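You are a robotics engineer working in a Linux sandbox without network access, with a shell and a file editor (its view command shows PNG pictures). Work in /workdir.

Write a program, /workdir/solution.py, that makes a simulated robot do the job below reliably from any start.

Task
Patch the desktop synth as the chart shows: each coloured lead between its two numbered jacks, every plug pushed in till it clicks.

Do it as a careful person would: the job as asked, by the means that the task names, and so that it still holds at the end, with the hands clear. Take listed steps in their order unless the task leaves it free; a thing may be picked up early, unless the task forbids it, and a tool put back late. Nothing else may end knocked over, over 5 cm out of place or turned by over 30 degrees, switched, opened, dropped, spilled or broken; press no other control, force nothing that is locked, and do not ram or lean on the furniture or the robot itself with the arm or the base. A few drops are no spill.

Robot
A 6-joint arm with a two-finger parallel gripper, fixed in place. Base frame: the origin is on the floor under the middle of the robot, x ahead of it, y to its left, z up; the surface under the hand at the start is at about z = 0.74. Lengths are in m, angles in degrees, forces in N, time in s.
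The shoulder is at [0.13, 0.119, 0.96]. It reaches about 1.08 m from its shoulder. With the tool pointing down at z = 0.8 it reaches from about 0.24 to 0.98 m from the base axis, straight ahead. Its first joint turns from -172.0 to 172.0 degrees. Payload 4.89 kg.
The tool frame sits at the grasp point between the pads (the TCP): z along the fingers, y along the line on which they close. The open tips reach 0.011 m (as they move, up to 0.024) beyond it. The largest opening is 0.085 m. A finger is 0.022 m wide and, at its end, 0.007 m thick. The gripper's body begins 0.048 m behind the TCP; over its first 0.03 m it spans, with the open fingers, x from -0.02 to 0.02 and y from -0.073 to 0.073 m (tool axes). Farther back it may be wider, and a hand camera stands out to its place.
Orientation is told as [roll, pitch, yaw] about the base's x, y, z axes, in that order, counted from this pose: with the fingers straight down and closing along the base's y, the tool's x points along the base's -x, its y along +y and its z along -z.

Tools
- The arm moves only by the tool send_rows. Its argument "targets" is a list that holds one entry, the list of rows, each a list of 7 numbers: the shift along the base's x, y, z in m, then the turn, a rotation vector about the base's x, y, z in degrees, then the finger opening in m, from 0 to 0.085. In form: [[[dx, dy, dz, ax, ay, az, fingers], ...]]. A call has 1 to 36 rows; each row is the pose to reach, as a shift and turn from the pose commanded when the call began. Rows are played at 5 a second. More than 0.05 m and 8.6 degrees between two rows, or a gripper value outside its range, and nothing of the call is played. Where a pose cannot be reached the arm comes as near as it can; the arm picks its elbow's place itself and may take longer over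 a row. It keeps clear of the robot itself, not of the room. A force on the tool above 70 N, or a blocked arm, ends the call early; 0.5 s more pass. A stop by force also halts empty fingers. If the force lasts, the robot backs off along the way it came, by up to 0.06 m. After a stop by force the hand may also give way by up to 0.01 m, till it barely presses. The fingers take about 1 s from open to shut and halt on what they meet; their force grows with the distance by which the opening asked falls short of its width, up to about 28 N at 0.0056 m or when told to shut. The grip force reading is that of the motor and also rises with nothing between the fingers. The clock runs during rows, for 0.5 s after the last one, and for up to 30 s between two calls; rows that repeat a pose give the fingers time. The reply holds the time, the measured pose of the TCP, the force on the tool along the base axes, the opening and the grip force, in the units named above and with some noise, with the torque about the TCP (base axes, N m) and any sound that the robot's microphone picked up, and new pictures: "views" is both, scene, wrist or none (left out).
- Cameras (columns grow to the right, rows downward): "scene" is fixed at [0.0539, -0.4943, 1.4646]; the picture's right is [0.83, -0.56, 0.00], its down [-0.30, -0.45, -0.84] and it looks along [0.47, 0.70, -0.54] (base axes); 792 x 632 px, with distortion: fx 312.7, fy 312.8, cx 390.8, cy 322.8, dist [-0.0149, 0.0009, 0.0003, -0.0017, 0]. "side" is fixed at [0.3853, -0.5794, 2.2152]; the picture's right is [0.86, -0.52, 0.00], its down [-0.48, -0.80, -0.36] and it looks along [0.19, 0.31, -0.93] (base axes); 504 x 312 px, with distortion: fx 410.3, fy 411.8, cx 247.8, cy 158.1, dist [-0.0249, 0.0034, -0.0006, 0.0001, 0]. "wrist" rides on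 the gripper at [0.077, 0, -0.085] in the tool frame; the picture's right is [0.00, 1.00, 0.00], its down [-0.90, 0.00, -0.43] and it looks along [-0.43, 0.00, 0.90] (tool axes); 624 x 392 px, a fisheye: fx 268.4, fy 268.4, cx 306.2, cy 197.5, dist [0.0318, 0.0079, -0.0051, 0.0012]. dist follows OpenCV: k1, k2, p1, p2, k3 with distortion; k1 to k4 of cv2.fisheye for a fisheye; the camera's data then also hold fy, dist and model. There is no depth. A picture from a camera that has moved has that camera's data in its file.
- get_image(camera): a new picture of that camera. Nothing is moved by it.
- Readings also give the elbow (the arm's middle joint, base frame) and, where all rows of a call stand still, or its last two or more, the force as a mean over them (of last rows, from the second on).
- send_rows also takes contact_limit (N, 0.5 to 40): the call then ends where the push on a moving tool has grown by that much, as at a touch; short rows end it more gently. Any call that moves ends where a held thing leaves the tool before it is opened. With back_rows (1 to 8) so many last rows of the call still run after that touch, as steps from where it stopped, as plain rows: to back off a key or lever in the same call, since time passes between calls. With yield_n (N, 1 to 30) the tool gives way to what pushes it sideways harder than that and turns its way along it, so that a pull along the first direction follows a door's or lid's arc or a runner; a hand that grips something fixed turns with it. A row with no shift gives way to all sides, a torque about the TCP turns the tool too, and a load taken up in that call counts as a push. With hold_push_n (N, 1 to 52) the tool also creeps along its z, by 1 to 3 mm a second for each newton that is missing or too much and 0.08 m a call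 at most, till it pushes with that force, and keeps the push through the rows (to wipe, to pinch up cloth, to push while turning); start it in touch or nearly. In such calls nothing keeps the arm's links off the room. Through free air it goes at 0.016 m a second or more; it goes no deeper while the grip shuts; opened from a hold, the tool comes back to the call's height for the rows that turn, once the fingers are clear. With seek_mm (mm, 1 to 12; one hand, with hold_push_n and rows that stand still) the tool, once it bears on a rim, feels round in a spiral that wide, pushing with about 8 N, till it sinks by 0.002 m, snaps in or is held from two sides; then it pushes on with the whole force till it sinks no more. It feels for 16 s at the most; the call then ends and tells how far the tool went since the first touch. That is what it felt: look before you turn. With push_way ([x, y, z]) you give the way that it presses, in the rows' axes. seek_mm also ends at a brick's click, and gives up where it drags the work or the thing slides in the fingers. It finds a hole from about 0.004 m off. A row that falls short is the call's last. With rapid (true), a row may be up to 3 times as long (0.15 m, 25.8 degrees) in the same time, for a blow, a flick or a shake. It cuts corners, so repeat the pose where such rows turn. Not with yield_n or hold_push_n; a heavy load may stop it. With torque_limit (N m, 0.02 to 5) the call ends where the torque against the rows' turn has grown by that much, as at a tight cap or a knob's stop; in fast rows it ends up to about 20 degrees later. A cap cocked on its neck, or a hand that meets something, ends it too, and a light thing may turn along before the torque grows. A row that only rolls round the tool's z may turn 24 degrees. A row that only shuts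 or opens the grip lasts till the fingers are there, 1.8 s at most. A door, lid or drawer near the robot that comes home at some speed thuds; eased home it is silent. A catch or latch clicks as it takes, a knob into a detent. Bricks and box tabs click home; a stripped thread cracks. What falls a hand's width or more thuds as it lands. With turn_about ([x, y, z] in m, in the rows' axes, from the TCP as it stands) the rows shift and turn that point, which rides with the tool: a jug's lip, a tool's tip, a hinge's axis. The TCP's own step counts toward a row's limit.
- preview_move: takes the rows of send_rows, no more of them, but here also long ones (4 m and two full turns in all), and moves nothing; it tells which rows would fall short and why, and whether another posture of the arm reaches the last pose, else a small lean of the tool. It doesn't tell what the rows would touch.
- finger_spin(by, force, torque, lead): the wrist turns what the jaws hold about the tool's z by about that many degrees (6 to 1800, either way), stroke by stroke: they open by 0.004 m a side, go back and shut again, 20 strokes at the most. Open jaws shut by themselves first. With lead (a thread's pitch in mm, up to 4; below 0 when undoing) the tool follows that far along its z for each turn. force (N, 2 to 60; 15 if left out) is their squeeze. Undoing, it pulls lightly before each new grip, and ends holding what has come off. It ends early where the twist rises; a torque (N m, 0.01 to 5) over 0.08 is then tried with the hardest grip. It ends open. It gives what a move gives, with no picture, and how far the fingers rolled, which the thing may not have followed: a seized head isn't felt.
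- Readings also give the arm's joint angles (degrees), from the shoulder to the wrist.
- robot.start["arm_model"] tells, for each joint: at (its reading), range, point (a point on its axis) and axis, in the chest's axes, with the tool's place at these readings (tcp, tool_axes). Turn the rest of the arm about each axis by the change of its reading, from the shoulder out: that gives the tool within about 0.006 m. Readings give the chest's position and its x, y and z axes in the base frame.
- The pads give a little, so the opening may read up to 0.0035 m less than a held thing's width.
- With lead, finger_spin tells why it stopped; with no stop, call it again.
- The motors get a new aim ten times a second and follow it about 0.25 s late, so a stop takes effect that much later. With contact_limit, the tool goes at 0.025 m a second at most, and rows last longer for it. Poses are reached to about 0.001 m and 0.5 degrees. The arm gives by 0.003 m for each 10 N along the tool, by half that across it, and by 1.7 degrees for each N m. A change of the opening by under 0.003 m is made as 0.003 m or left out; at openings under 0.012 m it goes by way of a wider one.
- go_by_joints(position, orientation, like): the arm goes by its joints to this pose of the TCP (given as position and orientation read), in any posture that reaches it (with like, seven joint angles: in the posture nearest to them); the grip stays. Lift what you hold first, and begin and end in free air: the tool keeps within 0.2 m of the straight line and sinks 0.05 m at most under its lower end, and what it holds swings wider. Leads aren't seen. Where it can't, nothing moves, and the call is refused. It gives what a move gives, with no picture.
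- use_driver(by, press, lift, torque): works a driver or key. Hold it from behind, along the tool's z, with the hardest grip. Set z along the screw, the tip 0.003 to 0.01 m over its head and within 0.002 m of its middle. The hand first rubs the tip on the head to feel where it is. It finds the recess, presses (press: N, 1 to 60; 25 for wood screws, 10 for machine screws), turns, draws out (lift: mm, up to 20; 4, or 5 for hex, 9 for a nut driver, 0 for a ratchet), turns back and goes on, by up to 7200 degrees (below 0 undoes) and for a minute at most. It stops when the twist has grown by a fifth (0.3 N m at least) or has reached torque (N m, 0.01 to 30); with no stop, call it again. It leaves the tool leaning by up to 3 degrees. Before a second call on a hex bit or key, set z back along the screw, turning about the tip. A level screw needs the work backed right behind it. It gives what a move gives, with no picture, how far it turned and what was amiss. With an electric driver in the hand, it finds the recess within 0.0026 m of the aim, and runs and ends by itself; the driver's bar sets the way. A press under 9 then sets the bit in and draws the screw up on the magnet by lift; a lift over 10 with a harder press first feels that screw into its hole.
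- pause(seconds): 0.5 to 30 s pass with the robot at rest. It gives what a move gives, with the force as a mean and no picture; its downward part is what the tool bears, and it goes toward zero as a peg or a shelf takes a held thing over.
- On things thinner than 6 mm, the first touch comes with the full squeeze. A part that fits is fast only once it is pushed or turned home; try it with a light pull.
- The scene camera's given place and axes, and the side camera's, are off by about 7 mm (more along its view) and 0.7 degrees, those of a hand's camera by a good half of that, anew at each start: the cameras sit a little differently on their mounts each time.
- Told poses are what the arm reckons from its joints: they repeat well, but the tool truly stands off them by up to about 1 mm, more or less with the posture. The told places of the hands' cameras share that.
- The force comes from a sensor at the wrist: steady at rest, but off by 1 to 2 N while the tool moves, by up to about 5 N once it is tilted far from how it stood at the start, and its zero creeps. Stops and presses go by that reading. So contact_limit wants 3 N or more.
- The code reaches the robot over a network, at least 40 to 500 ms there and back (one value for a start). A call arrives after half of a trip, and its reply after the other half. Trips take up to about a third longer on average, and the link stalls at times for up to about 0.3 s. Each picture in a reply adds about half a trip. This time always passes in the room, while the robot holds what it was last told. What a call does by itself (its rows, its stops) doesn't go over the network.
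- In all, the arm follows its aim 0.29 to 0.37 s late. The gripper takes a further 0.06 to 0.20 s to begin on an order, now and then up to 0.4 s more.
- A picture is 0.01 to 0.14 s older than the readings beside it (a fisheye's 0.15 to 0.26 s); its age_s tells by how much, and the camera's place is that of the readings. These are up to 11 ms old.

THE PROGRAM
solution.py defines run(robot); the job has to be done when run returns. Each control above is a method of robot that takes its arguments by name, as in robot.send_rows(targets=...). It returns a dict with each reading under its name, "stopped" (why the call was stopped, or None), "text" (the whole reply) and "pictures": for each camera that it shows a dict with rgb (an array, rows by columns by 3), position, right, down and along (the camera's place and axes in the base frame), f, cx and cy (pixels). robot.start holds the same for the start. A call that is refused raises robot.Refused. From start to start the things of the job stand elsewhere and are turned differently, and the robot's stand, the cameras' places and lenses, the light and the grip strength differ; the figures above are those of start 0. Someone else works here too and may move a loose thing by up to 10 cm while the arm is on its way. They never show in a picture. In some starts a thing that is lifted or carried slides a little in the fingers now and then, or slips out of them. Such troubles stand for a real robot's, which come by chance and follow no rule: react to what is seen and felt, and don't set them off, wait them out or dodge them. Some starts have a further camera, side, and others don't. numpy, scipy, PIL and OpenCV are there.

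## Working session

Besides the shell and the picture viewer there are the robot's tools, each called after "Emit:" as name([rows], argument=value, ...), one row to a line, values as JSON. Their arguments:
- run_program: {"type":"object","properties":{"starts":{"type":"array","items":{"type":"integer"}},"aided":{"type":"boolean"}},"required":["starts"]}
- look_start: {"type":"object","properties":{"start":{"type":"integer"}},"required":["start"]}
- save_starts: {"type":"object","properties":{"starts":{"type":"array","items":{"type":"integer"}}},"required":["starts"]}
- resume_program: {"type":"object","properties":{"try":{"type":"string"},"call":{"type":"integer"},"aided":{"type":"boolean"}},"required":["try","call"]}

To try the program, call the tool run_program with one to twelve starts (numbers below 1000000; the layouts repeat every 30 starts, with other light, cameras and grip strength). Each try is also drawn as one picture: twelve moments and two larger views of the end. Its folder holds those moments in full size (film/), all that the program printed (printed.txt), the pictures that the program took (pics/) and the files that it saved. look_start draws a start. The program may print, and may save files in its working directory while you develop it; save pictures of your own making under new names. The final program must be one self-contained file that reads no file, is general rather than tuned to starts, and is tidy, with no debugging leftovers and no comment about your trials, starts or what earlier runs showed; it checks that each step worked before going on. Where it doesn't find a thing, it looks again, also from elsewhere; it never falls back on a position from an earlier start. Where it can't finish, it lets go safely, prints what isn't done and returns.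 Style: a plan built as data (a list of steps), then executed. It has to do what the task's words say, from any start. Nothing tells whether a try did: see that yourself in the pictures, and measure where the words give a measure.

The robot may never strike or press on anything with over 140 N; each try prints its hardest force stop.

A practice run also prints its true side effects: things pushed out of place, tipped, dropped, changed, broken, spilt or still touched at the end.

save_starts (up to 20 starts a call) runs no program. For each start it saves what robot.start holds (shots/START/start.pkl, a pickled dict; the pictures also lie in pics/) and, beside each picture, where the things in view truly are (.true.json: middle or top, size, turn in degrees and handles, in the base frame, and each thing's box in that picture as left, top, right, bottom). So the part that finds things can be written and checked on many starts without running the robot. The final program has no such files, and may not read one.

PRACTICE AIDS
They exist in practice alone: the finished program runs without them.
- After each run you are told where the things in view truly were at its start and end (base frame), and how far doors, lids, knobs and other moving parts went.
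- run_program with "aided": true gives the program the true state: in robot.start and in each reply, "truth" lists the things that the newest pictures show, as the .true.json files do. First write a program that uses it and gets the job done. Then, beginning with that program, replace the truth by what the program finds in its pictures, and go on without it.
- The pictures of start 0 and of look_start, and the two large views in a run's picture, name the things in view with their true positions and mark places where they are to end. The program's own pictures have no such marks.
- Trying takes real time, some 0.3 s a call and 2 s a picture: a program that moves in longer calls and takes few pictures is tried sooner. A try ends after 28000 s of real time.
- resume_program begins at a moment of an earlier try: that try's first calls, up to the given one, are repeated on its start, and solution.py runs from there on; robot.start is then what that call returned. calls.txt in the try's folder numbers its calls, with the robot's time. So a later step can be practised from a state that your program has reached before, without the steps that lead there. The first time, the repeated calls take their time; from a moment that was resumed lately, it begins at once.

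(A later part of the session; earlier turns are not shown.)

View /workdir/runs/029_start99/film.png

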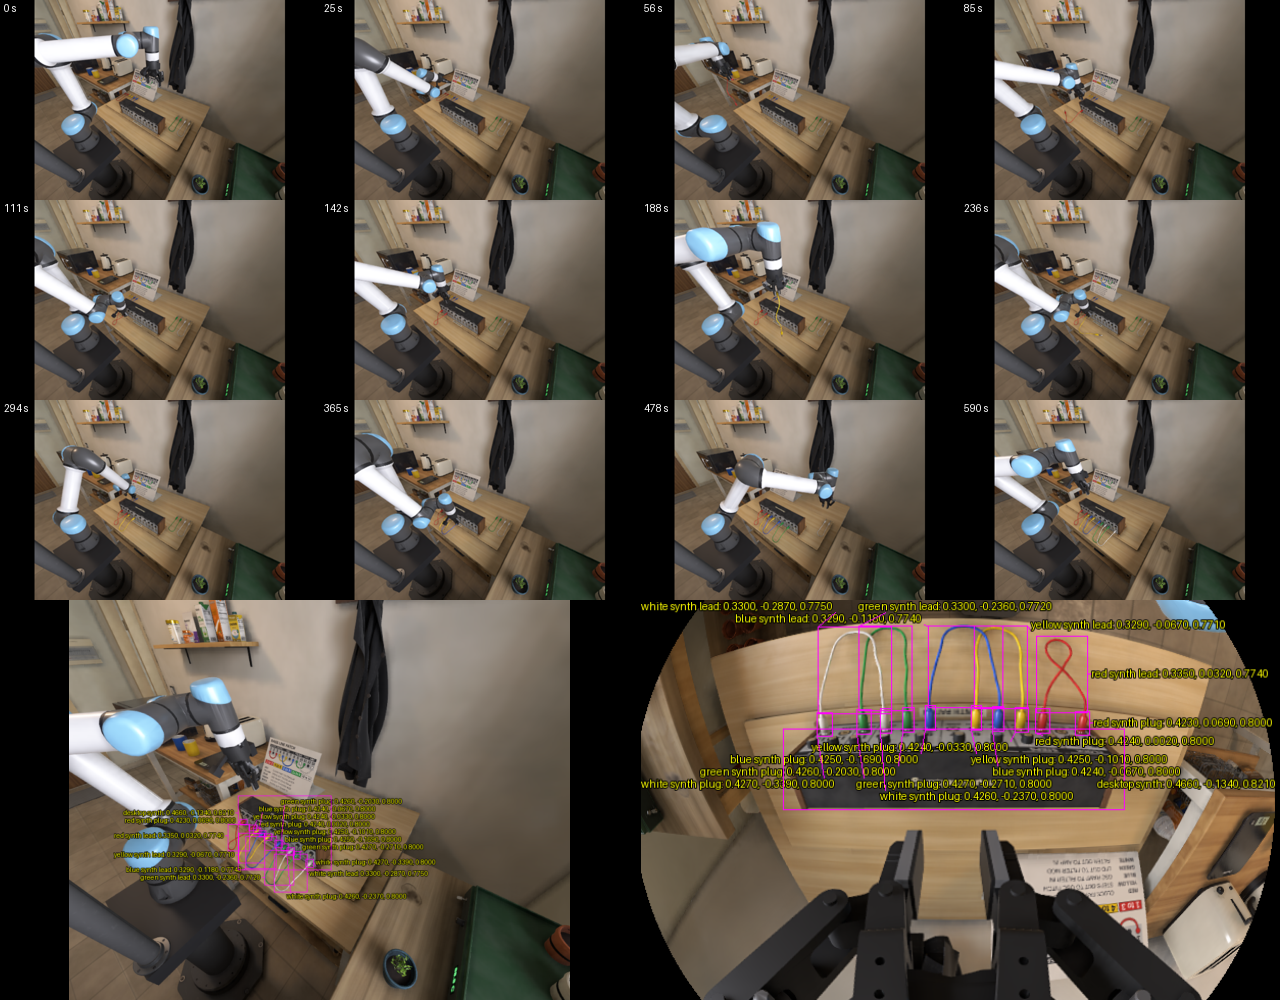

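```bash
cd /workdir && sed -n 420,800p solution.py
```

```text
    size = 0.0007
    half = (JACKS * PITCH / 2 + reach, 0.015 + reach)
    points = grid(origin, left, UP, (-half[0], half[0]), (-half[1], half[1]), size)
    image = view.sample(points, view.rgb[..., :2].astype(np.float32).mean(2), cv2.INTER_CUBIC)
    spots = peaks(ring_score(image, size, JACK_RINGS, 0.0008), least, 15) * size
    return view.project(points[0, 0] + spots[:, :1] * left + spots[:, 1:] * UP)


def spot_synth(view, guess):
    """The synth's place from its row of jacks in one picture, or None."""
    marks = [jack_marks(view, guess.point(u, 0, 0), guess.left, 0.07, 0.5)
             for u in np.linspace(-0.036, 0.036, 5)]
    points = view.onto(np.concatenate(marks), guess.origin, UP)
    score, ends = find_row(points, -guess.left, PITCH, 0.2)
    if score < 0.72:
        return None
    first, last = ends
    scale = PITCH * (JACKS - 1) / np.linalg.norm(first - last)
    origin = view.place + scale * ((first + last) / 2 - view.place)
    return Synth(origin, wrap(bearing(first - last) - 90, guess.yaw))


def match_jacks(view, synth, reach):
    """The numbers of the jacks that show within reach of their places, and their pixels."""
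    marks = jack_marks(view, synth.origin, synth.left, reach, 0.6)
    if not len(marks):
        return np.zeros(0, int), marks
    points = view.onto(marks, synth.origin, synth.inward)
    miss = np.linalg.norm(synth.jacks()[:, None] - points, axis=2)
    found = miss.min(1) < reach
    return np.nonzero(found)[0] + 1, marks[miss.argmin(1)[found]]


def calibrate(views, synth, height=None):
    """The wrist camera's mount and the synth's place that fit the jacks in all views, or None.

    `height` is that of the jacks, where it has been felt.
    """
    state = np.r_[np.zeros(6), synth.origin, np.radians(synth.yaw), np.zeros(3 * len(views))]

    def errors(state):
        jacks = Synth(state[6:9], np.degrees(state[9])).jacks()
        pixels = [(view.mend(state[:6]).project(jacks[which - 1] + play) - marks).ravel() / 0.2
                  for view, (which, marks), play in zip(views, seen, state[10:].reshape(-1, 3))]
        felt = [] if height is None else [(state[8] - height) / 0.0002]
        return np.r_[(*pixels, felt, state[:3] / 0.004, state[3:6] / 0.007, state[10:] / 0.0002)]

    for reach in (0.014, 0.004):
        seen = [match_jacks(view.mend(state[:6]), synth, reach) for view in views]
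        fit = least_squares(errors, state, loss="soft_l1", f_scale=2, x_scale=0.001)
        state = fit.x
        synth = Synth(state[6:9], np.degrees(state[9]))
    ends = min(sum(jack in which for which, _ in seen) for jack in (1, JACKS))
    if ends < 2 or min(len(which) for which, _ in seen) < 3 or np.median(np.abs(fit.fun)) > 1.5:
        return None
    return state[:6], synth


# ---------------------------------------------------------------- the plugs

@dataclass
class Plug:
    place: np.ndarray  # the spot on its axis where it is to be held
    yaw: float  # the way its pin points
    match: float = 0.0

    @property
    def axis(self):
        return direction(self.yaw)


def log_colours(rgb):
    """Each pixel's red and blue against its green, and its brightness, as logarithms."""
    logs = np.log(cv2.GaussianBlur(rgb.astype(np.float32), (0, 0), 0.7) + 6)
    return np.dstack([logs[..., 0] - logs[..., 1], logs[..., 2] - logs[..., 1], logs.mean(2)])


def tint(view, colour):
    """How much each pixel has of a lead's colour, from 0 for the bench's wood to about 1."""
    logs, clear = log_colours(view.rgb), view.clear()
    lit, wood = logs[(logs[..., 2] > 3.5) & (clear > 0)], np.array([*WOOD, 0.0])
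    for share in (0.5, 0.35, 0.25):
        apart = np.hypot(*((lit - wood)[:, :2] * [1.5, 1]).T)
        wood = np.median(lit[apart <= np.quantile(apart, share)], axis=0)
    logs, hue = logs - wood, np.array(HUES[colour])
    along = logs[..., :2] @ hue / (hue @ hue)
    across = logs[..., :2] @ [-hue[1], hue[0]] / np.linalg.norm(hue)
    leeway = 0.12 + 0.3 * np.linalg.norm(hue) * along.clip(0, 2)
    pure = np.exp(-(across / leeway) ** 4) * ((logs[..., 2] + 2.0) / 0.5).clip(0, 1)
    if colour == "white":
        pure *= (3 - along).clip(0, 1) * ((logs[..., 2] + 0.7) / 0.4).clip(0, 1)
    return np.float32(along.clip(0, 1.1) * pure * clear)


class Sighting:
    """One colour in one picture, to be compared with a plug's outline up to a place along it."""

    CELL = 0.001

    def __init__(self, view, colour, front=0.066):
        self.view, self.tint = view, tint(view, colour)
        self.parts = [(METAL_PROFILE, 0.8 * (colour == "white")), (BODY_PROFILE, 1.0)]
        self.along = np.arange(-0.030, front, self.CELL)[:, None]
        self.across = np.arange(-14, 15) * self.CELL

    def outline(self, plug):
        """What the tint round a plug should look like from the camera."""
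        offset = plug.place - self.view.place
        distance = np.linalg.norm(np.cross(offset, plug.axis))
        pattern = np.zeros((len(self.along), len(self.across)), np.float32)
        for profile, share in self.parts:
            places, radii = np.transpose(profile)
            discs = np.arange(places[0], places[-1] + 1e-6, self.CELL / 2)
            slant = np.maximum(np.abs(discs + offset @ plug.axis) / distance, 0.06)
            half = np.interp(discs, places, radii) ** 2 - ((self.along - discs) / slant) ** 2
            half = np.sqrt(half.max(1, keepdims=True).clip(0))
            inside = ((half - np.abs(self.across)) / self.CELL + 0.5).clip(0, 1) * (half > 0)
            pattern += (share - pattern) * inside
        pixel = np.linalg.norm(offset) / self.view.focal[0]
        pattern = cv2.GaussianBlur(pattern, (0, 0), 1.1 * pixel / self.CELL)
        return (pattern - pattern.mean()) / pattern.std()

    def match(self, plug, outline):
        """How well the picture shows that outline at a plug, up to 1."""
        side = np.cross(plug.axis, plug.place - self.view.place)
        side /= np.linalg.norm(side)
        seen = self.view.sample(
            plug.place + self.along[..., None] * plug.axis + self.across[:, None] * side, self.tint)
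        return (seen * outline).mean() / np.sqrt(seen.var() + 0.003)

    def fit(self, plug, *ways):
        """Move a plug to its best match; each way is a small shift and a turn that it may make."""
        def moved(steps):
            change = steps @ np.array(ways)
            return Plug(plug.place + change[:3], plug.yaw + change[3])

        outline, simplex = self.outline(plug), np.eye(len(ways) + 1)[:, 1:]
        best = minimize(lambda steps: -self.match(moved(steps), outline), simplex[0],
                        method="Nelder-Mead", options={"initial_simplex": simplex, "xatol": 0.04})
        return replace(moved(best.x), match=-best.fun)

    def cable(self, plug):
        """How plainly a cable runs on from a plug's back, from 0 to 1."""
        fan = direction(plug.yaw + 180 + np.arange(-50, 51.0), np.zeros(101)).T
        arcs = plug.place - 0.014 * plug.axis + np.arange(0.02, 0.055, 0.005)[:, None, None] * fan
        return min(np.median(self.view.sample(arcs, self.tint).max(1)) / 0.6, 1)

    def loose_plugs(self, synth):
        """The plugs that seem to lie on the bench, the board or the synth."""
        size = 0.002
        floor = grid(synth.origin, synth.inward, synth.left, BENCH_U, BENCH_V, size)
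        floor[..., 2] = synth.ground(floor) + RADIUS
        near = np.linalg.norm(floor - self.view.place, axis=-1) < 0.45
        image = self.view.sample(floor, self.tint) * near
        narrow, wide = (cv2.GaussianBlur(image, (0, 0), blur / size) for blur in (0.005, 0.012))
        column, row = peaks(narrow - wide, 0.08, 9).round().astype(int).T
        order = np.argsort((wide - narrow)[row, column])
        barrels = [spot for spot in floor[row, column][order] if synth.shows(spot, self.view.place)]
        plugs = []
        for barrel in barrels[:12]:
            tries = [Plug(barrel - 0.007 * direction(yaw), yaw) for yaw in range(0, 360, 12)]
            best = np.argmax([self.match(plug, self.outline(plug)) for plug in tries])
            fits = [self.fit(tries[k], [0.002, 0, 0, 0], [0, 0.002, 0, 0], [0, 0, 0, 4])
                    for k in (best, best - len(tries) // 2)]
            fits = [replace(plug, match=plug.match - 0.1 + 0.1 * self.cable(plug)) for plug in fits]
            plugs.append(max(fits, key=lambda plug: plug.match))
        return sorted(plugs, key=lambda plug: -plug.match)

    def seated_plug(self, synth, jack):
        """How far the plug in a jack stands out from its seat, or None if none shows there."""
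        seat = synth.point(-COLLAR, jack_v(jack), 0)
        tries = [Plug(seat - gap * synth.inward, synth.yaw) for gap in np.arange(0, 0.025, 0.003)]
        best = max(tries, key=lambda plug: self.match(plug, self.outline(plug)))
        plug = self.fit(best, [*(0.001 * synth.inward), 0], [*(0.0005 * synth.left), 0])
        gap, aside, _ = (seat - plug.place) @ synth.axes
        return gap if plug.match > 0.7 and abs(aside) < 0.0035 and gap < 0.026 else None


# ---------------------------------------------------------------- the chart

def name_dot(logs):
    """The lead that a dot stands for, from its log colours against the strip's; None if black."""
    colour = min(HUES, key=lambda name: np.linalg.norm(logs[:2] + HUES["white"] - HUES[name]))
    return None if colour == "white" and logs[2] < -0.3 else colour


def read_dots(view, synth):
    """Each lead's two jacks by the chart's row of coloured dots; empty if it can't be read."""
    size, rows = 0.001, []
    for yaw in synth.yaw + np.arange(-24, 25, 3):
        sheet = view.sample(grid(synth.point(*CHART_ROW), direction(yaw - 90), direction(yaw, 75),
                                 (-0.3, 0.3), (-0.1, 0.1), size))
        dots = peaks(np.max([ring_score(np.float32(layer), size, rings, size)
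                             for layer in cv2.split(sheet) for rings in CHART_DOTS], axis=0), 0.55, 11)
        rows.append((*find_row(dots, np.array([1, 0]), CHART_PITCH / size, 0.35), sheet))
    score, ends, sheet = max(rows, key=lambda row: row[0])
    if score < 0.85:
        return {}
    column, row = np.linspace(*ends, 2 * JACKS - 1).round().astype(int).T
    logs = cv2.blur(log_colours(sheet), (3, 3))[row, column]
    names = [name_dot(dot) for dot in logs[::2] - np.median(logs[1::2], axis=0)]
    if any(names.count(colour) != 2 for colour in HUES):
        return {}
    return {colour: [jack for jack, name in enumerate(names, 1) if name == colour]
            for colour in sorted(HUES, key=names.index)}


# ---------------------------------------------------------------- the steps

PANEL_VIEWS = [(-0.060, 0.0, 0.14, 0, 15, 0), (-0.065, -0.12, 0.07, 22, 18, 15),
               (-0.042, 0.0, 0.05, 0, 10, 0), (-0.056, 0.12, 0.07, -22, 12, -15)]
CHART_VIEWS = [(0.20, 0.28, 0.20, 0, 54), (0.20, 0.20, 0.24, 0, 48), (0.14, 0.34, 0.26, 0, 50)]
LOOKOUTS = [(0.21, 0.36), (0.21, -0.32), (0.21, 0.0), (0.06, 0.38), (0.03, 0.0), (0.06, -0.35),
            (-0.11, 0.33), (-0.11, 0.0), (-0.11, -0.30)]
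HOVERS = [(0, 0, 0.08), (0.02, 0.05, 0.18), (-0.02, -0.05, 0.18)]
GRASPS = sorted(product((10, 13, 16, 20, 25, 0, -10, -20, -30), (0, 4, -4, 8, -8)),  # tilt, roll
                key=lambda lean: (lean[0] < TILT, 0.7 * abs(lean[0]) + 1.2 * abs(lean[1])))
FRONT_H, TRAVEL_H, HANG_H = 0.06, 0.125, 0.36
LANDING_U, SWEEP = -0.075, 0.24  # the free plug lands this far before and beside the jack
PROBES = (0.0, -0.004, -0.008, 0.004)  # heights at which to feel for a hole
LEAN = 2.5
JAM_FORCE = 19


@dataclass
class Hold:
    """How the hand sits on the plug that it holds."""
    tilt: float = TILT
    above: float = 0.0

    @property
    def ahead(self):
        """A hand that leans far back holds with the pads' heels, so it grips farther forward."""
        return 0.0004 * max(self.tilt - TILT, 0)


class Job:
    """What is known of the bench, and the steps that can be taken there."""

    def __init__(self, robot):
        self.arm = Arm(robot)
        self.first_views = [View(picture) for picture in robot.start["pictures"].values()]
        self.fix = np.zeros(6)
        self.synth = None
        self.chart = {}
        self.hold = Hold()
        self.seated = {}  # jack: colour
        self.clicked = set()
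        self.astray = set()  # leads whose free plug can't be picked up
        self.expected = {}  # colour: where on the bench its free plug should lie
        self.lookout = LOOKOUTS[0]
        self.picks = []
        self.layings = Counter()

    # Moving about

    def look(self, *way, **options):
        if not self.arm.move(*way, rest=2, views="wrist", **options):
            self.arm.move(self.arm.aim, rest=2, views="wrist")
        return View(self.arm.reply["pictures"]["wrist"], self.fix)

    def over(self, goal):
        """The way to a pose that passes over the synth and the leads."""
        ends = (self.arm.aim, goal)
        change = np.abs(goal - self.arm.aim)
        if max(change[:2]) < 0.015 and change[3] < 20:
            return [goal]
        level = BENCH_Z - BENCH_H + TRAVEL_H
        if self.synth:
            in_front = all(self.synth.local(end[:3])[0] < -0.055 for end in ends)
            level = self.synth.origin[2] + (FRONT_H if in_front else TRAVEL_H)
        return [np.r_[end[:2], level, end[3:]] for end in ends if end[2] < level - 0.005] + [goal]

    def carry(self, *way, **options):
        arrived = self.arm.move(*way, **options)
        if not self.arm.holds_plug:
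            raise Setback("the plug has left the fingers")
        return arrived

    def clearance(self, pose):
        """How far the hand keeps from all that stands higher than its fingertips."""
        points = self.synth.local(pose[:3] + HAND @ hand_axes(pose).T)
        plugs = [((-0.04, 0), (jack_v(jack) - RADIUS, jack_v(jack) + RADIUS), RADIUS)
                 for jack in self.seated]
        room = [np.linalg.norm(points - points.clip((us[0], vs[0], -1), (us[1], vs[1], h)), axis=1)
                for us, vs, h in OBSTACLES + plugs if h > self.synth.local(pose[:3])[2]]
        return np.min(room)

    def touch_down(self, pose):
        """Lower the fingertips to what lies under a pose, and tell the height of that."""
        arm = self.arm
        arm.move(*self.over(shifted(pose, 0.05 * UP)))
        if arm.move(shifted(pose, 0.016 * UP), step=0.012, contact_limit=8):
            arm.move(shifted(pose, -0.008 * UP), step=0.0015, contact_limit=4)
        touch = arm.pose
        arm.move(np.r_[touch[:2], touch[2] + 0.0005, pose[3:]])
        return touch[2] + min(HAND @ hand_axes(touch)[2])

    def withdraw(self, opening):
        """Open the fingers and draw them up off what they held."""
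        self.arm.grip(opening)
        self.arm.move(shifted(self.arm.aim, 0.03 * hand_axes(self.arm.aim)[:, 2]), step=0.015)

    # Getting to know the bench

    def find_synth(self):
        views = list(self.first_views)
        for yaw in (None, -20, -60, -20, 20, 60):
            if yaw is not None:
                high = np.r_[0.5 * direction(yaw)[:2], BENCH_Z + 0.38, yaw, 0, 0]
                views.append(self.look(*self.over(high)))
            guess, score = guess_synth(views)
            if score > 2.5 and self.measure_synth(guess):
                return
        raise Setback("the synth was not found")

    def measure_synth(self, guess):
        """Fix the synth's place and the camera's mount by the jacks, and the height by touch."""
        views = [self.look(*self.over(guess.pose(*PANEL_VIEWS[0])), opening=0.085)]
        synth = spot_synth(views[0], guess)
        if synth is None:
            return False
        views += [self.look(synth.pose(*pose)) for pose in PANEL_VIEWS[1:]]
        found = calibrate(views, synth)
        if found is None:
            return False
        self.fix, self.synth = found
        self.arm.move(self.synth.pose(-0.09, 0.0, 0.08), opening=OPEN)
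        for v in (-0.2, -0.3):
            height = self.touch_down(self.synth.pose(-0.09, v, BENCH_H + RADIUS)) - BENCH_H
            if abs(height - self.synth.origin[2]) < 0.007:
                self.fix, self.synth = calibrate(views, self.synth, height) or found
                break
        return True

    def track_synth(self):
        """Follow a small shift of the synth, by the jacks that are still free."""
        synth = self.synth
        view = self.look(*self.over(synth.pose(*PANEL_VIEWS[0])))
        jacks, marks = match_jacks(view, synth, 0.014)
        free = ~np.isin(jacks, list(self.seated))
        if free.sum() >= 3:
            u, v, _ = synth.local(view.onto(marks[free], synth.origin, UP)).T
            slope, inward, *_ = theilslopes(u, v, method="joint")
            left = np.median(v - jack_v(jacks[free]))
            if np.hypot(inward, left) + SYNTH_V[1] * abs(slope) > 0.002:
                self.synth = Synth(synth.point(inward, left, 0), synth.yaw - np.degrees(slope))

    def read_chart(self):
        """Read the chart from one place after another, till two readings agree."""
        readings = []
        for pose in 2 * CHART_VIEWS:
            chart = read_dots(self.look(*self.over(self.synth.pose(*pose))), self.synth)
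            if chart and chart in readings:
                self.chart = chart
                return
            readings.append(chart)
        raise Setback("the chart could not be read")

    # Picking up a plug

    def grasp_for(self, plug):
        """The best hand pose for picking up a plug and how awkward it is, or None."""
        for rank, (tilt, roll) in enumerate(GRASPS):
            pose = unwound(np.r_[plug.place + Hold(tilt).ahead * plug.axis, plug.yaw, tilt, roll])
            if slack(pose) > 0.009 and self.clearance(pose) > 0.004:
                return pose, rank
        return None

    def plugs_in(self, view, colour):
        """The loose plugs of a colour in a picture that the hand can take."""
        barrels = [self.synth.point(-0.014, jack_v(jack), 0) for jack in self.seated]

        def in_a_jack(plug):
            ray = plug.place + RADIUS * plug.axis - view.place
            return any(np.linalg.norm(np.cross(barrel - view.place, ray)) < 0.016 * np.linalg.norm(ray)
                       for barrel in barrels)

        return [plug for plug in Sighting(view, colour).loose_plugs(self.synth)
                if plug.match > 0.75 and not in_a_jack(plug) and self.grasp_for(plug)]
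```

```bash
cd /workdir && sed -n 800,1160p solution.py
```

```text
    def search(self, colour, side):
        """Look over the bench for a plug; best is the one away from the side for the other."""
        def cost(plug):
            tried = sum(np.linalg.norm(plug.place - place) < 0.01 for place in self.picks)
            return (self.grasp_for(plug)[1] + 20 * tried + 30 * max(0.9 - plug.match, 0)
                    + 50 * side * plug.place @ self.synth.left)

        first = self.expected.pop(colour, self.lookout)
        others = sorted(set(LOOKOUTS) - {first}, key=lambda spot: np.hypot(*np.subtract(spot, first)))
        if first == self.lookout:
            others.sort(key=lambda spot: spot not in LOOKOUTS[:2])
        for u, v in [first] + others:
            pose = self.synth.pose(min(u + 0.04, 0.25), np.clip(v, -0.36, 0.40), TRAVEL_H, 0, 0)
            plugs = self.plugs_in(self.look(*self.over(pose), opening=OPEN), colour)
            if plugs:
                if (u, v) in LOOKOUTS[:2]:
                    self.lookout = (u, v)
                return min(plugs, key=cost)
        self.astray.add(colour)
        raise Setback(f"no {colour} plug lies where it can be picked up")

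    def look_closer(self, colour, plug):
        """See a plug anew from just above it."""
        grasp, _ = self.grasp_for(plug)
        for shift in HOVERS:
            view = self.look(*self.over(shifted(grasp, turn("z", plug.yaw) @ shift)))
            for seen in self.plugs_in(view, colour):
                if np.linalg.norm(seen.place - plug.place) < 0.02:
                    return seen
        self.picks.append(plug.place)
        raise Setback(f"the {colour} plug is no longer where it was")

    def pick(self, colour, side=0):
        plug = self.look_closer(colour, self.search(colour, side))
        self.expected[colour] = tuple(self.synth.local(plug.place)[:2])
        self.picks.append(plug.place)
        if sum(np.linalg.norm(plug.place - place) < 0.02 for place in self.picks) > 2:
            self.astray.add(colour)
        grasp, _ = self.grasp_for(plug)
        for aside in (0, 0.005, -0.005, 0):  # a finger may come down on the plug's neighbour
            floor = self.touch_down(shifted(grasp, aside * direction(plug.yaw + 90)))
            rise = floor + RADIUS - plug.place[2]
            if rise < 0.0045:
                break
        if rise > 0.012:
            raise Setback(f"something is in the way of the {colour} plug")
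        self.arm.grip(SHUT)
        if not self.arm.holds_plug:
            self.withdraw(OPEN)
            raise Setback(f"the fingers missed the {colour} plug")
        self.hold = Hold(grasp[4], self.arm.pose[2] - plug.place[2] - np.clip(rise, -0.002, 0.002))
        self.carry(shifted(self.arm.aim, 0.025 * UP), step=0.015)

    # Bringing a lead to the panel

    def best_way(self, colour, taken):
        """The jack to begin with, and the side of it on which the other plug is to be laid."""
        def merit(way):
            jack, side = way
            v = jack_v(jack) + 0.19 * side
            reach = slack(self.synth.pose(-0.10, v, BENCH_H + RADIUS, 60 * side))
            crowded = any(abs(jack_v(other) - v) < 0.07 for other in taken)
            crossed = (jack == min(self.chart[colour])) == (side > 0)
            return (min(reach, 0.035) - 0.05 * crowded - 0.008 * crossed + 0.004 * side
                    - (not -0.31 < v < 0.41) - 0.02 * self.layings[colour, jack, side])

        return max(product(self.chart[colour], (-1, 1)), key=merit)

    def lay_out(self, colour, jack, side):
        """Hang the lead from the hand, and lay its free plug on the bench beside a jack."""
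        may_be_caught = any(laid == colour for laid, _, _ in self.layings)
        self.layings[colour, jack, side] += 1
        self.astray.discard(colour)
        u, v, _ = self.synth.local(self.arm.aim[:3])
        height, heading, land = HANG_H, -60 * side, jack_v(jack) + side * SWEEP
        if u > BOARD_U[0] and abs(v) < SYNTH_V[1]:
            height += 0.09
        elif u > BOARD_U[0]:
            v = np.sign(v) * np.clip(abs(v), 0.30, 0.43)
        arc = [(LANDING_U, land - side * SWEEP * np.sin(angle), FRONT_H + 0.185 * np.cos(angle),
                heading) for angle in np.radians([25, 45, 65, 90])]
        legs = [([(max(u - 0.12, LANDING_U), v, height, 0)], 0.03, 5),
                ([(LANDING_U, v, height, heading / 2), (LANDING_U, land, HANG_H, heading)], 0.045, 5),
                ([(LANDING_U, land, 0.29, heading)], 0.02, 2),
                ([(LANDING_U, land - side * 0.02, 0.24, heading)], 0.007, 1),
                (arc, 0.025, 3)]
        guard = {"contact_limit": 10} if may_be_caught else {}
        for way, step, ease in legs:
            poses = [self.synth.pose(*pose, self.hold.tilt) for pose in way]
            if not self.carry(*poses, step=step, ease=ease, **guard):
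                raise Setback(f"the {colour} lead is caught")
        self.expected[colour] = (-0.11, jack_v(jack) + 0.19 * side)

    # Plugging in

    def seat_pose(self, jack):
        """The hand's pose with the held plug home in a jack, rolled as far as the reach asks."""
        poses = [self.synth.pose(self.hold.ahead - COLLAR, jack_v(jack), self.hold.above,
                                 0, self.hold.tilt, roll) for roll in range(-24, 25, 3)]
        return max(poses, key=lambda pose: min(slack(self.backed(pose, PIN + 0.016)), 0.01)
                   - 1e-5 * abs(pose[5]))

    def backed(self, pose, length):
        return shifted(pose, -length * self.synth.inward)

    def depth(self, seat):
        """How deep the held plug's pin should be in its jack, going by the hand's place."""
        return PIN - (seat - self.arm.pose)[:3] @ self.synth.inward

    def insert(self, colour, jack):
        if self.hold.tilt < TILT:
            raise Setback(f"the {colour} plug lay awkwardly and has to be put down and taken anew")
        seat = self.seat_pose(jack)
        self.carry(*self.over(shifted(self.backed(seat, PIN + 0.025), 0.04 * UP)), step=0.03)
        self.carry(shifted(self.backed(seat, PIN + 0.016), 0.008 * UP),
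                   self.backed(seat, PIN + 0.009), step=0.015, rest=2)
        found, miss = self.find_hole(seat), self.miss(seat)
        seat = shifted(seat, miss)
        if found and abs(miss[2]) > 0.0015 and self.depth(seat) < 0.012:
            seat = self.straighten(seat, np.sign(miss[2]))
        if self.depth(seat) < 0.009 or not self.pin_is_held(seat):
            self.arm.move(self.backed(self.arm.aim, self.depth(seat) + 0.015), step=0.005)
            raise Setback(f"the {colour} plug does not go into jack {jack}")
        self.seated[jack] = colour
        self.synth.origin += 0.7 * (miss @ self.synth.left) * self.synth.left
        self.push_home(jack, seat)

    def find_hole(self, seat):
        """Feel for a jack's hole with the pin; tell whether that has gone in.

        A plug that has turned in the fingers points too high or too low.  Rubbing its pin over
        the flat panel would turn it further, so the hole's funnel is found by straight probes.
        """
        depths = {}
        for rise in PROBES:
            depths[rise] = self.probe(shifted(seat, rise * UP))
            if depths[rise] > 0.006 or np.ptp(list(depths.values())) > 0.0009:
                break
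        else:
            return False
        deepest = max(depths, key=depths.get)
        if (depths[rise] if deepest == rise else self.probe(shifted(seat, deepest * UP))) < 0.006:
            self.carry(self.backed(np.r_[self.arm.aim[:3], seat[3:]], 0.001))
            self.carry(self.arm.aim, rest=5, hold_push_n=8, seek_mm=4,
                       push_way=list(self.synth.inward))
        return self.depth(seat) > 0.004

    def nudge(self, seat):
        """Push the pin lightly toward a seat; tell whether it gets as far as the jack's spring."""
        return self.carry(self.backed(seat, PIN - 0.013), step=0.0014, rest=1, contact_limit=9)

    def probe(self, seat):
        """Come up to the panel afresh, and tell how deep the pin gets."""
        if self.depth(seat) > -0.005:
            self.carry(self.backed(self.arm.aim, self.depth(seat) + 0.005),
                       self.backed(seat, PIN + 0.005), step=0.004, rest=2)
        self.nudge(seat)
        return self.depth(seat)

    def miss(self, seat):
        """How far the hole that the pin has found lies beside where it was thought to be."""
        pose, inward = self.arm.pose, self.synth.inward
        axis = hand_axes(pose) @ hand_axes(seat).T @ inward
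        miss = pose[:3] + (COLLAR + PIN - self.depth(seat)) * axis - seat[:3]
        return miss - (miss @ inward) * inward

    def straighten(self, seat, way):
        """Lean the hand about the hole till a plug that sits askew slides in; tell the new seat."""
        up = np.cross(self.synth.inward, hand_axes(seat)[:, 1])
        for _ in range(6):
            depth = self.depth(seat)
            drop = (COLLAR + PIN - depth / 2) * np.radians(LEAN)
            seat = seat + way * np.r_[-drop * up, 0, LEAN, 0]
            self.carry(self.backed(seat, PIN - depth + 0.001), rest=1, contact_limit=15)
            if self.nudge(seat) or depth > 0.011:
                break
        return seat

    def pin_is_held(self, seat):
        """Whether the pin resists being moved from side to side, as it does in a hole."""
        here, left, resistance = self.backed(seat, PIN - self.depth(seat)), self.synth.left, 0
        for side in (1, -1):
            self.carry(shifted(here, 0.002 * side * left), rest=3, contact_limit=15)
            resistance -= side * left @ self.arm.reply["wrist_force"]
        self.carry(here)
        return resistance > 3

    def push_home(self, jack, seat):
        """Push the held plug till it clicks or jams, and let go of it."""
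        arm, clicks, inward = self.arm, self.arm.clicks, self.synth.inward
        for beyond in (0.004, 0.007, 0.010):
            free = self.carry(self.backed(seat, -beyond), step=0.0022, rest=2, contact_limit=24)
            if arm.clicks > clicks:
                self.clicked.add(jack)
            if jack in self.clicked or not free or -inward @ arm.reply["wrist_force"] > JAM_FORCE:
                break
        arm.move(self.backed(arm.aim, (arm.aim - arm.pose)[:3] @ inward))
        self.withdraw(AJAR)

    def inspect(self, colour, jack):
        """See whether a jack has its plug; tell how far that stands out from its seat, or None.

        A plug that has not clicked must show in two views, since it might lie under the jack.
        """
        front = 0.008 if colour == "white" else 0.028  # white does not show against the panel
        gaps = []
        for aside in (0, 0.06, -0.06):
            above = self.synth.pose(0.017, jack_v(jack) + aside, TRAVEL_H, 0, 0)
            sighting = Sighting(self.look(*self.over(above)), colour, front)
            gap = sighting.seated_plug(self.synth, jack)
            gaps += [] if gap is None else [gap]
            if len(gaps) + (jack in self.clicked) > 1:
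                self.seated[jack] = colour
                return gaps[0]
        self.forget(jack)
        return None

    def regrip(self, colour, jack, gap):
        """Take hold of a plug that sticks in its jack, and tell the hand's pose with it home."""
        self.hold = Hold()
        seat = self.seat_pose(jack)
        pose = self.backed(seat, max(gap, 0) + 0.001)
        self.arm.move(*self.over(shifted(pose, 0.04 * hand_axes(pose)[:, 2])), opening=AJAR, rest=2)
        if self.arm.move(pose, step=0.012, rest=1, contact_limit=8):
            self.arm.grip(SHUT)
        if not self.arm.holds_plug:
            self.withdraw(AJAR)
            raise Setback(f"the {colour} plug in jack {jack} could not be gripped")
        return self.backed(seat, 0.001)

    def confirm(self, colour, jack):
        """See that a plug is home; if it isn't, or hasn't clicked, take it anew and push again."""
        for retries in (3, 2, 1, 0):
            if retries < 2:
                self.track_synth()
            gap = self.inspect(colour, jack)
            if gap is None:
                raise Setback(f"the {colour} plug is not in jack {jack}")
            if jack in self.clicked and gap < 0.005:
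                return
            self.clicked.discard(jack)
            if retries:
                seat = self.regrip(colour, jack, gap)
                self.carry(self.backed(seat, max(gap, 0.012)), step=0.003)
                self.push_home(jack, seat)
        self.unplug(colour, jack)
        raise Setback(f"the {colour} plug does not click in jack {jack}")

    def forget(self, jack):
        self.clicked.discard(jack)
        if jack in self.seated:
            self.expected[self.seated.pop(jack)] = (-0.11, jack_v(jack))

    def unplug(self, colour, jack):
        seat = self.regrip(colour, jack, self.inspect(colour, jack) or 0)
        self.clicked.discard(jack)
        if not self.carry(self.backed(seat, PIN + 0.02), step=0.003, contact_limit=30):
            self.withdraw(AJAR)
            raise Setback(f"the {colour} plug does not come out of jack {jack}")
        self.forget(jack)
        self.carry(shifted(self.arm.aim, 0.025 * UP), step=0.015)

    # After a setback, and at the end

    def let_go(self, colour):
        """Lay what the hand still holds on a free spot before the panel, and open the fingers."""
        u, v, h = self.synth.local(self.arm.pose[:3])
        in_a_jack = any(np.linalg.norm([u + 0.04, v - jack_v(jack), h]) < 0.03 for jack in self.seated)
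        if self.arm.holds_something and not in_a_jack:
            def merit(spot):
                there = self.synth.local(spot[:3])[1]
                free = min([abs(there - jack_v(jack)) for jack in self.seated] + [0.06])
                room = min(min(slack(pose), self.clearance(pose), 0.02)
                           for pose in (spot, np.r_[spot[:4], TILT, 0]))
                return 5 * room + free - 0.05 * abs(there - v)

            spot = max((self.synth.pose(-0.11, there, BENCH_H + RADIUS, heading, self.hold.tilt)
                        for there in np.clip(v + np.linspace(-0.12, 0.12, 9), -0.36, 0.40)
                        for heading in (0, -50, 50, -80, 80)), key=merit)
            self.touch_down(leant(spot))
            u, v, _ = self.synth.local(spot[:3])
        if self.arm.opening == SHUT:
            self.expected[colour] = (u - 0.03, v)
            self.withdraw(AJAR)

    def take_stock(self, colour):
        """See where the synth stands now, and which of a lead's plugs are in their jacks."""
        self.track_synth()
        for jack in self.chart[colour]:
            self.inspect(colour, jack)

    def stand_clear(self):
        self.arm.move(*self.over(self.synth.pose(-0.05, 0, 0.3)), opening=OPEN)


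# ---------------------------------------------------------------- the plan

SETBACKS = 10  # for each lead, before it is left as it is


def lead_steps(job, colour, taken):
    """The steps that bring a lead from where it is now into its two jacks."""
    jacks = job.chart[colour]
    filled = [jack for jack in jacks if jack in job.seated]
    steps = [(Job.confirm, colour, jack) for jack in filled if jack not in job.clicked]
    if not filled or len(filled) == 1 and colour in job.astray:
        first, side = job.best_way(colour, taken - set(jacks))
        steps = [(Job.unplug, colour, filled[0]) if filled else (Job.pick, colour, side),
                 (Job.lay_out, colour, first, side),
                 (Job.insert, colour, first),
                 (Job.confirm, colour, first)]
        filled = [first]
    for jack in set(jacks) - set(filled):
        steps += [(Job.pick, colour), (Job.insert, colour, jack), (Job.confirm, colour, jack)]
    return steps


def make_plan(job, colours):
    """The steps that are left: these leads in the chart's order, then a check of every plug."""
    plan, taken = [], set(job.seated)
    for colour in colours:
        plan += lead_steps(job, colour, taken)
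        taken |= set(job.chart[colour])
    return plan + [(Job.confirm, colour, jack) for colour in colours for jack in job.chart[colour]]


def patch(job):
    """Carry out the plan, and make it anew after each setback."""
    setbacks = Counter()
    plan = make_plan(job, list(job.chart))
    while plan:
        action, colour, *details = plan.pop(0)
        try:
            action(job, colour, *details)
        except (Setback, job.arm.robot.Refused) as trouble:
            print(f"Setback: {trouble}.")
            setbacks[colour] += 1
            job.let_go(colour)
            job.take_stock(colour)
            plan = make_plan(job, [name for name in job.chart if setbacks[name] < SETBACKS])


def run(robot):
    job = Job(robot)
    try:
        job.find_synth()
        job.read_chart()
        patch(job)
    except (Setback, robot.Refused) as trouble:
        print(f"Not done: {trouble}.")
    if job.synth:
        job.stand_clear()
    for colour, jacks in job.chart.items():
        for jack in set(jacks) - job.clicked:
            print(f"Not done: the {colour} plug is not home in jack {jack}.")
```

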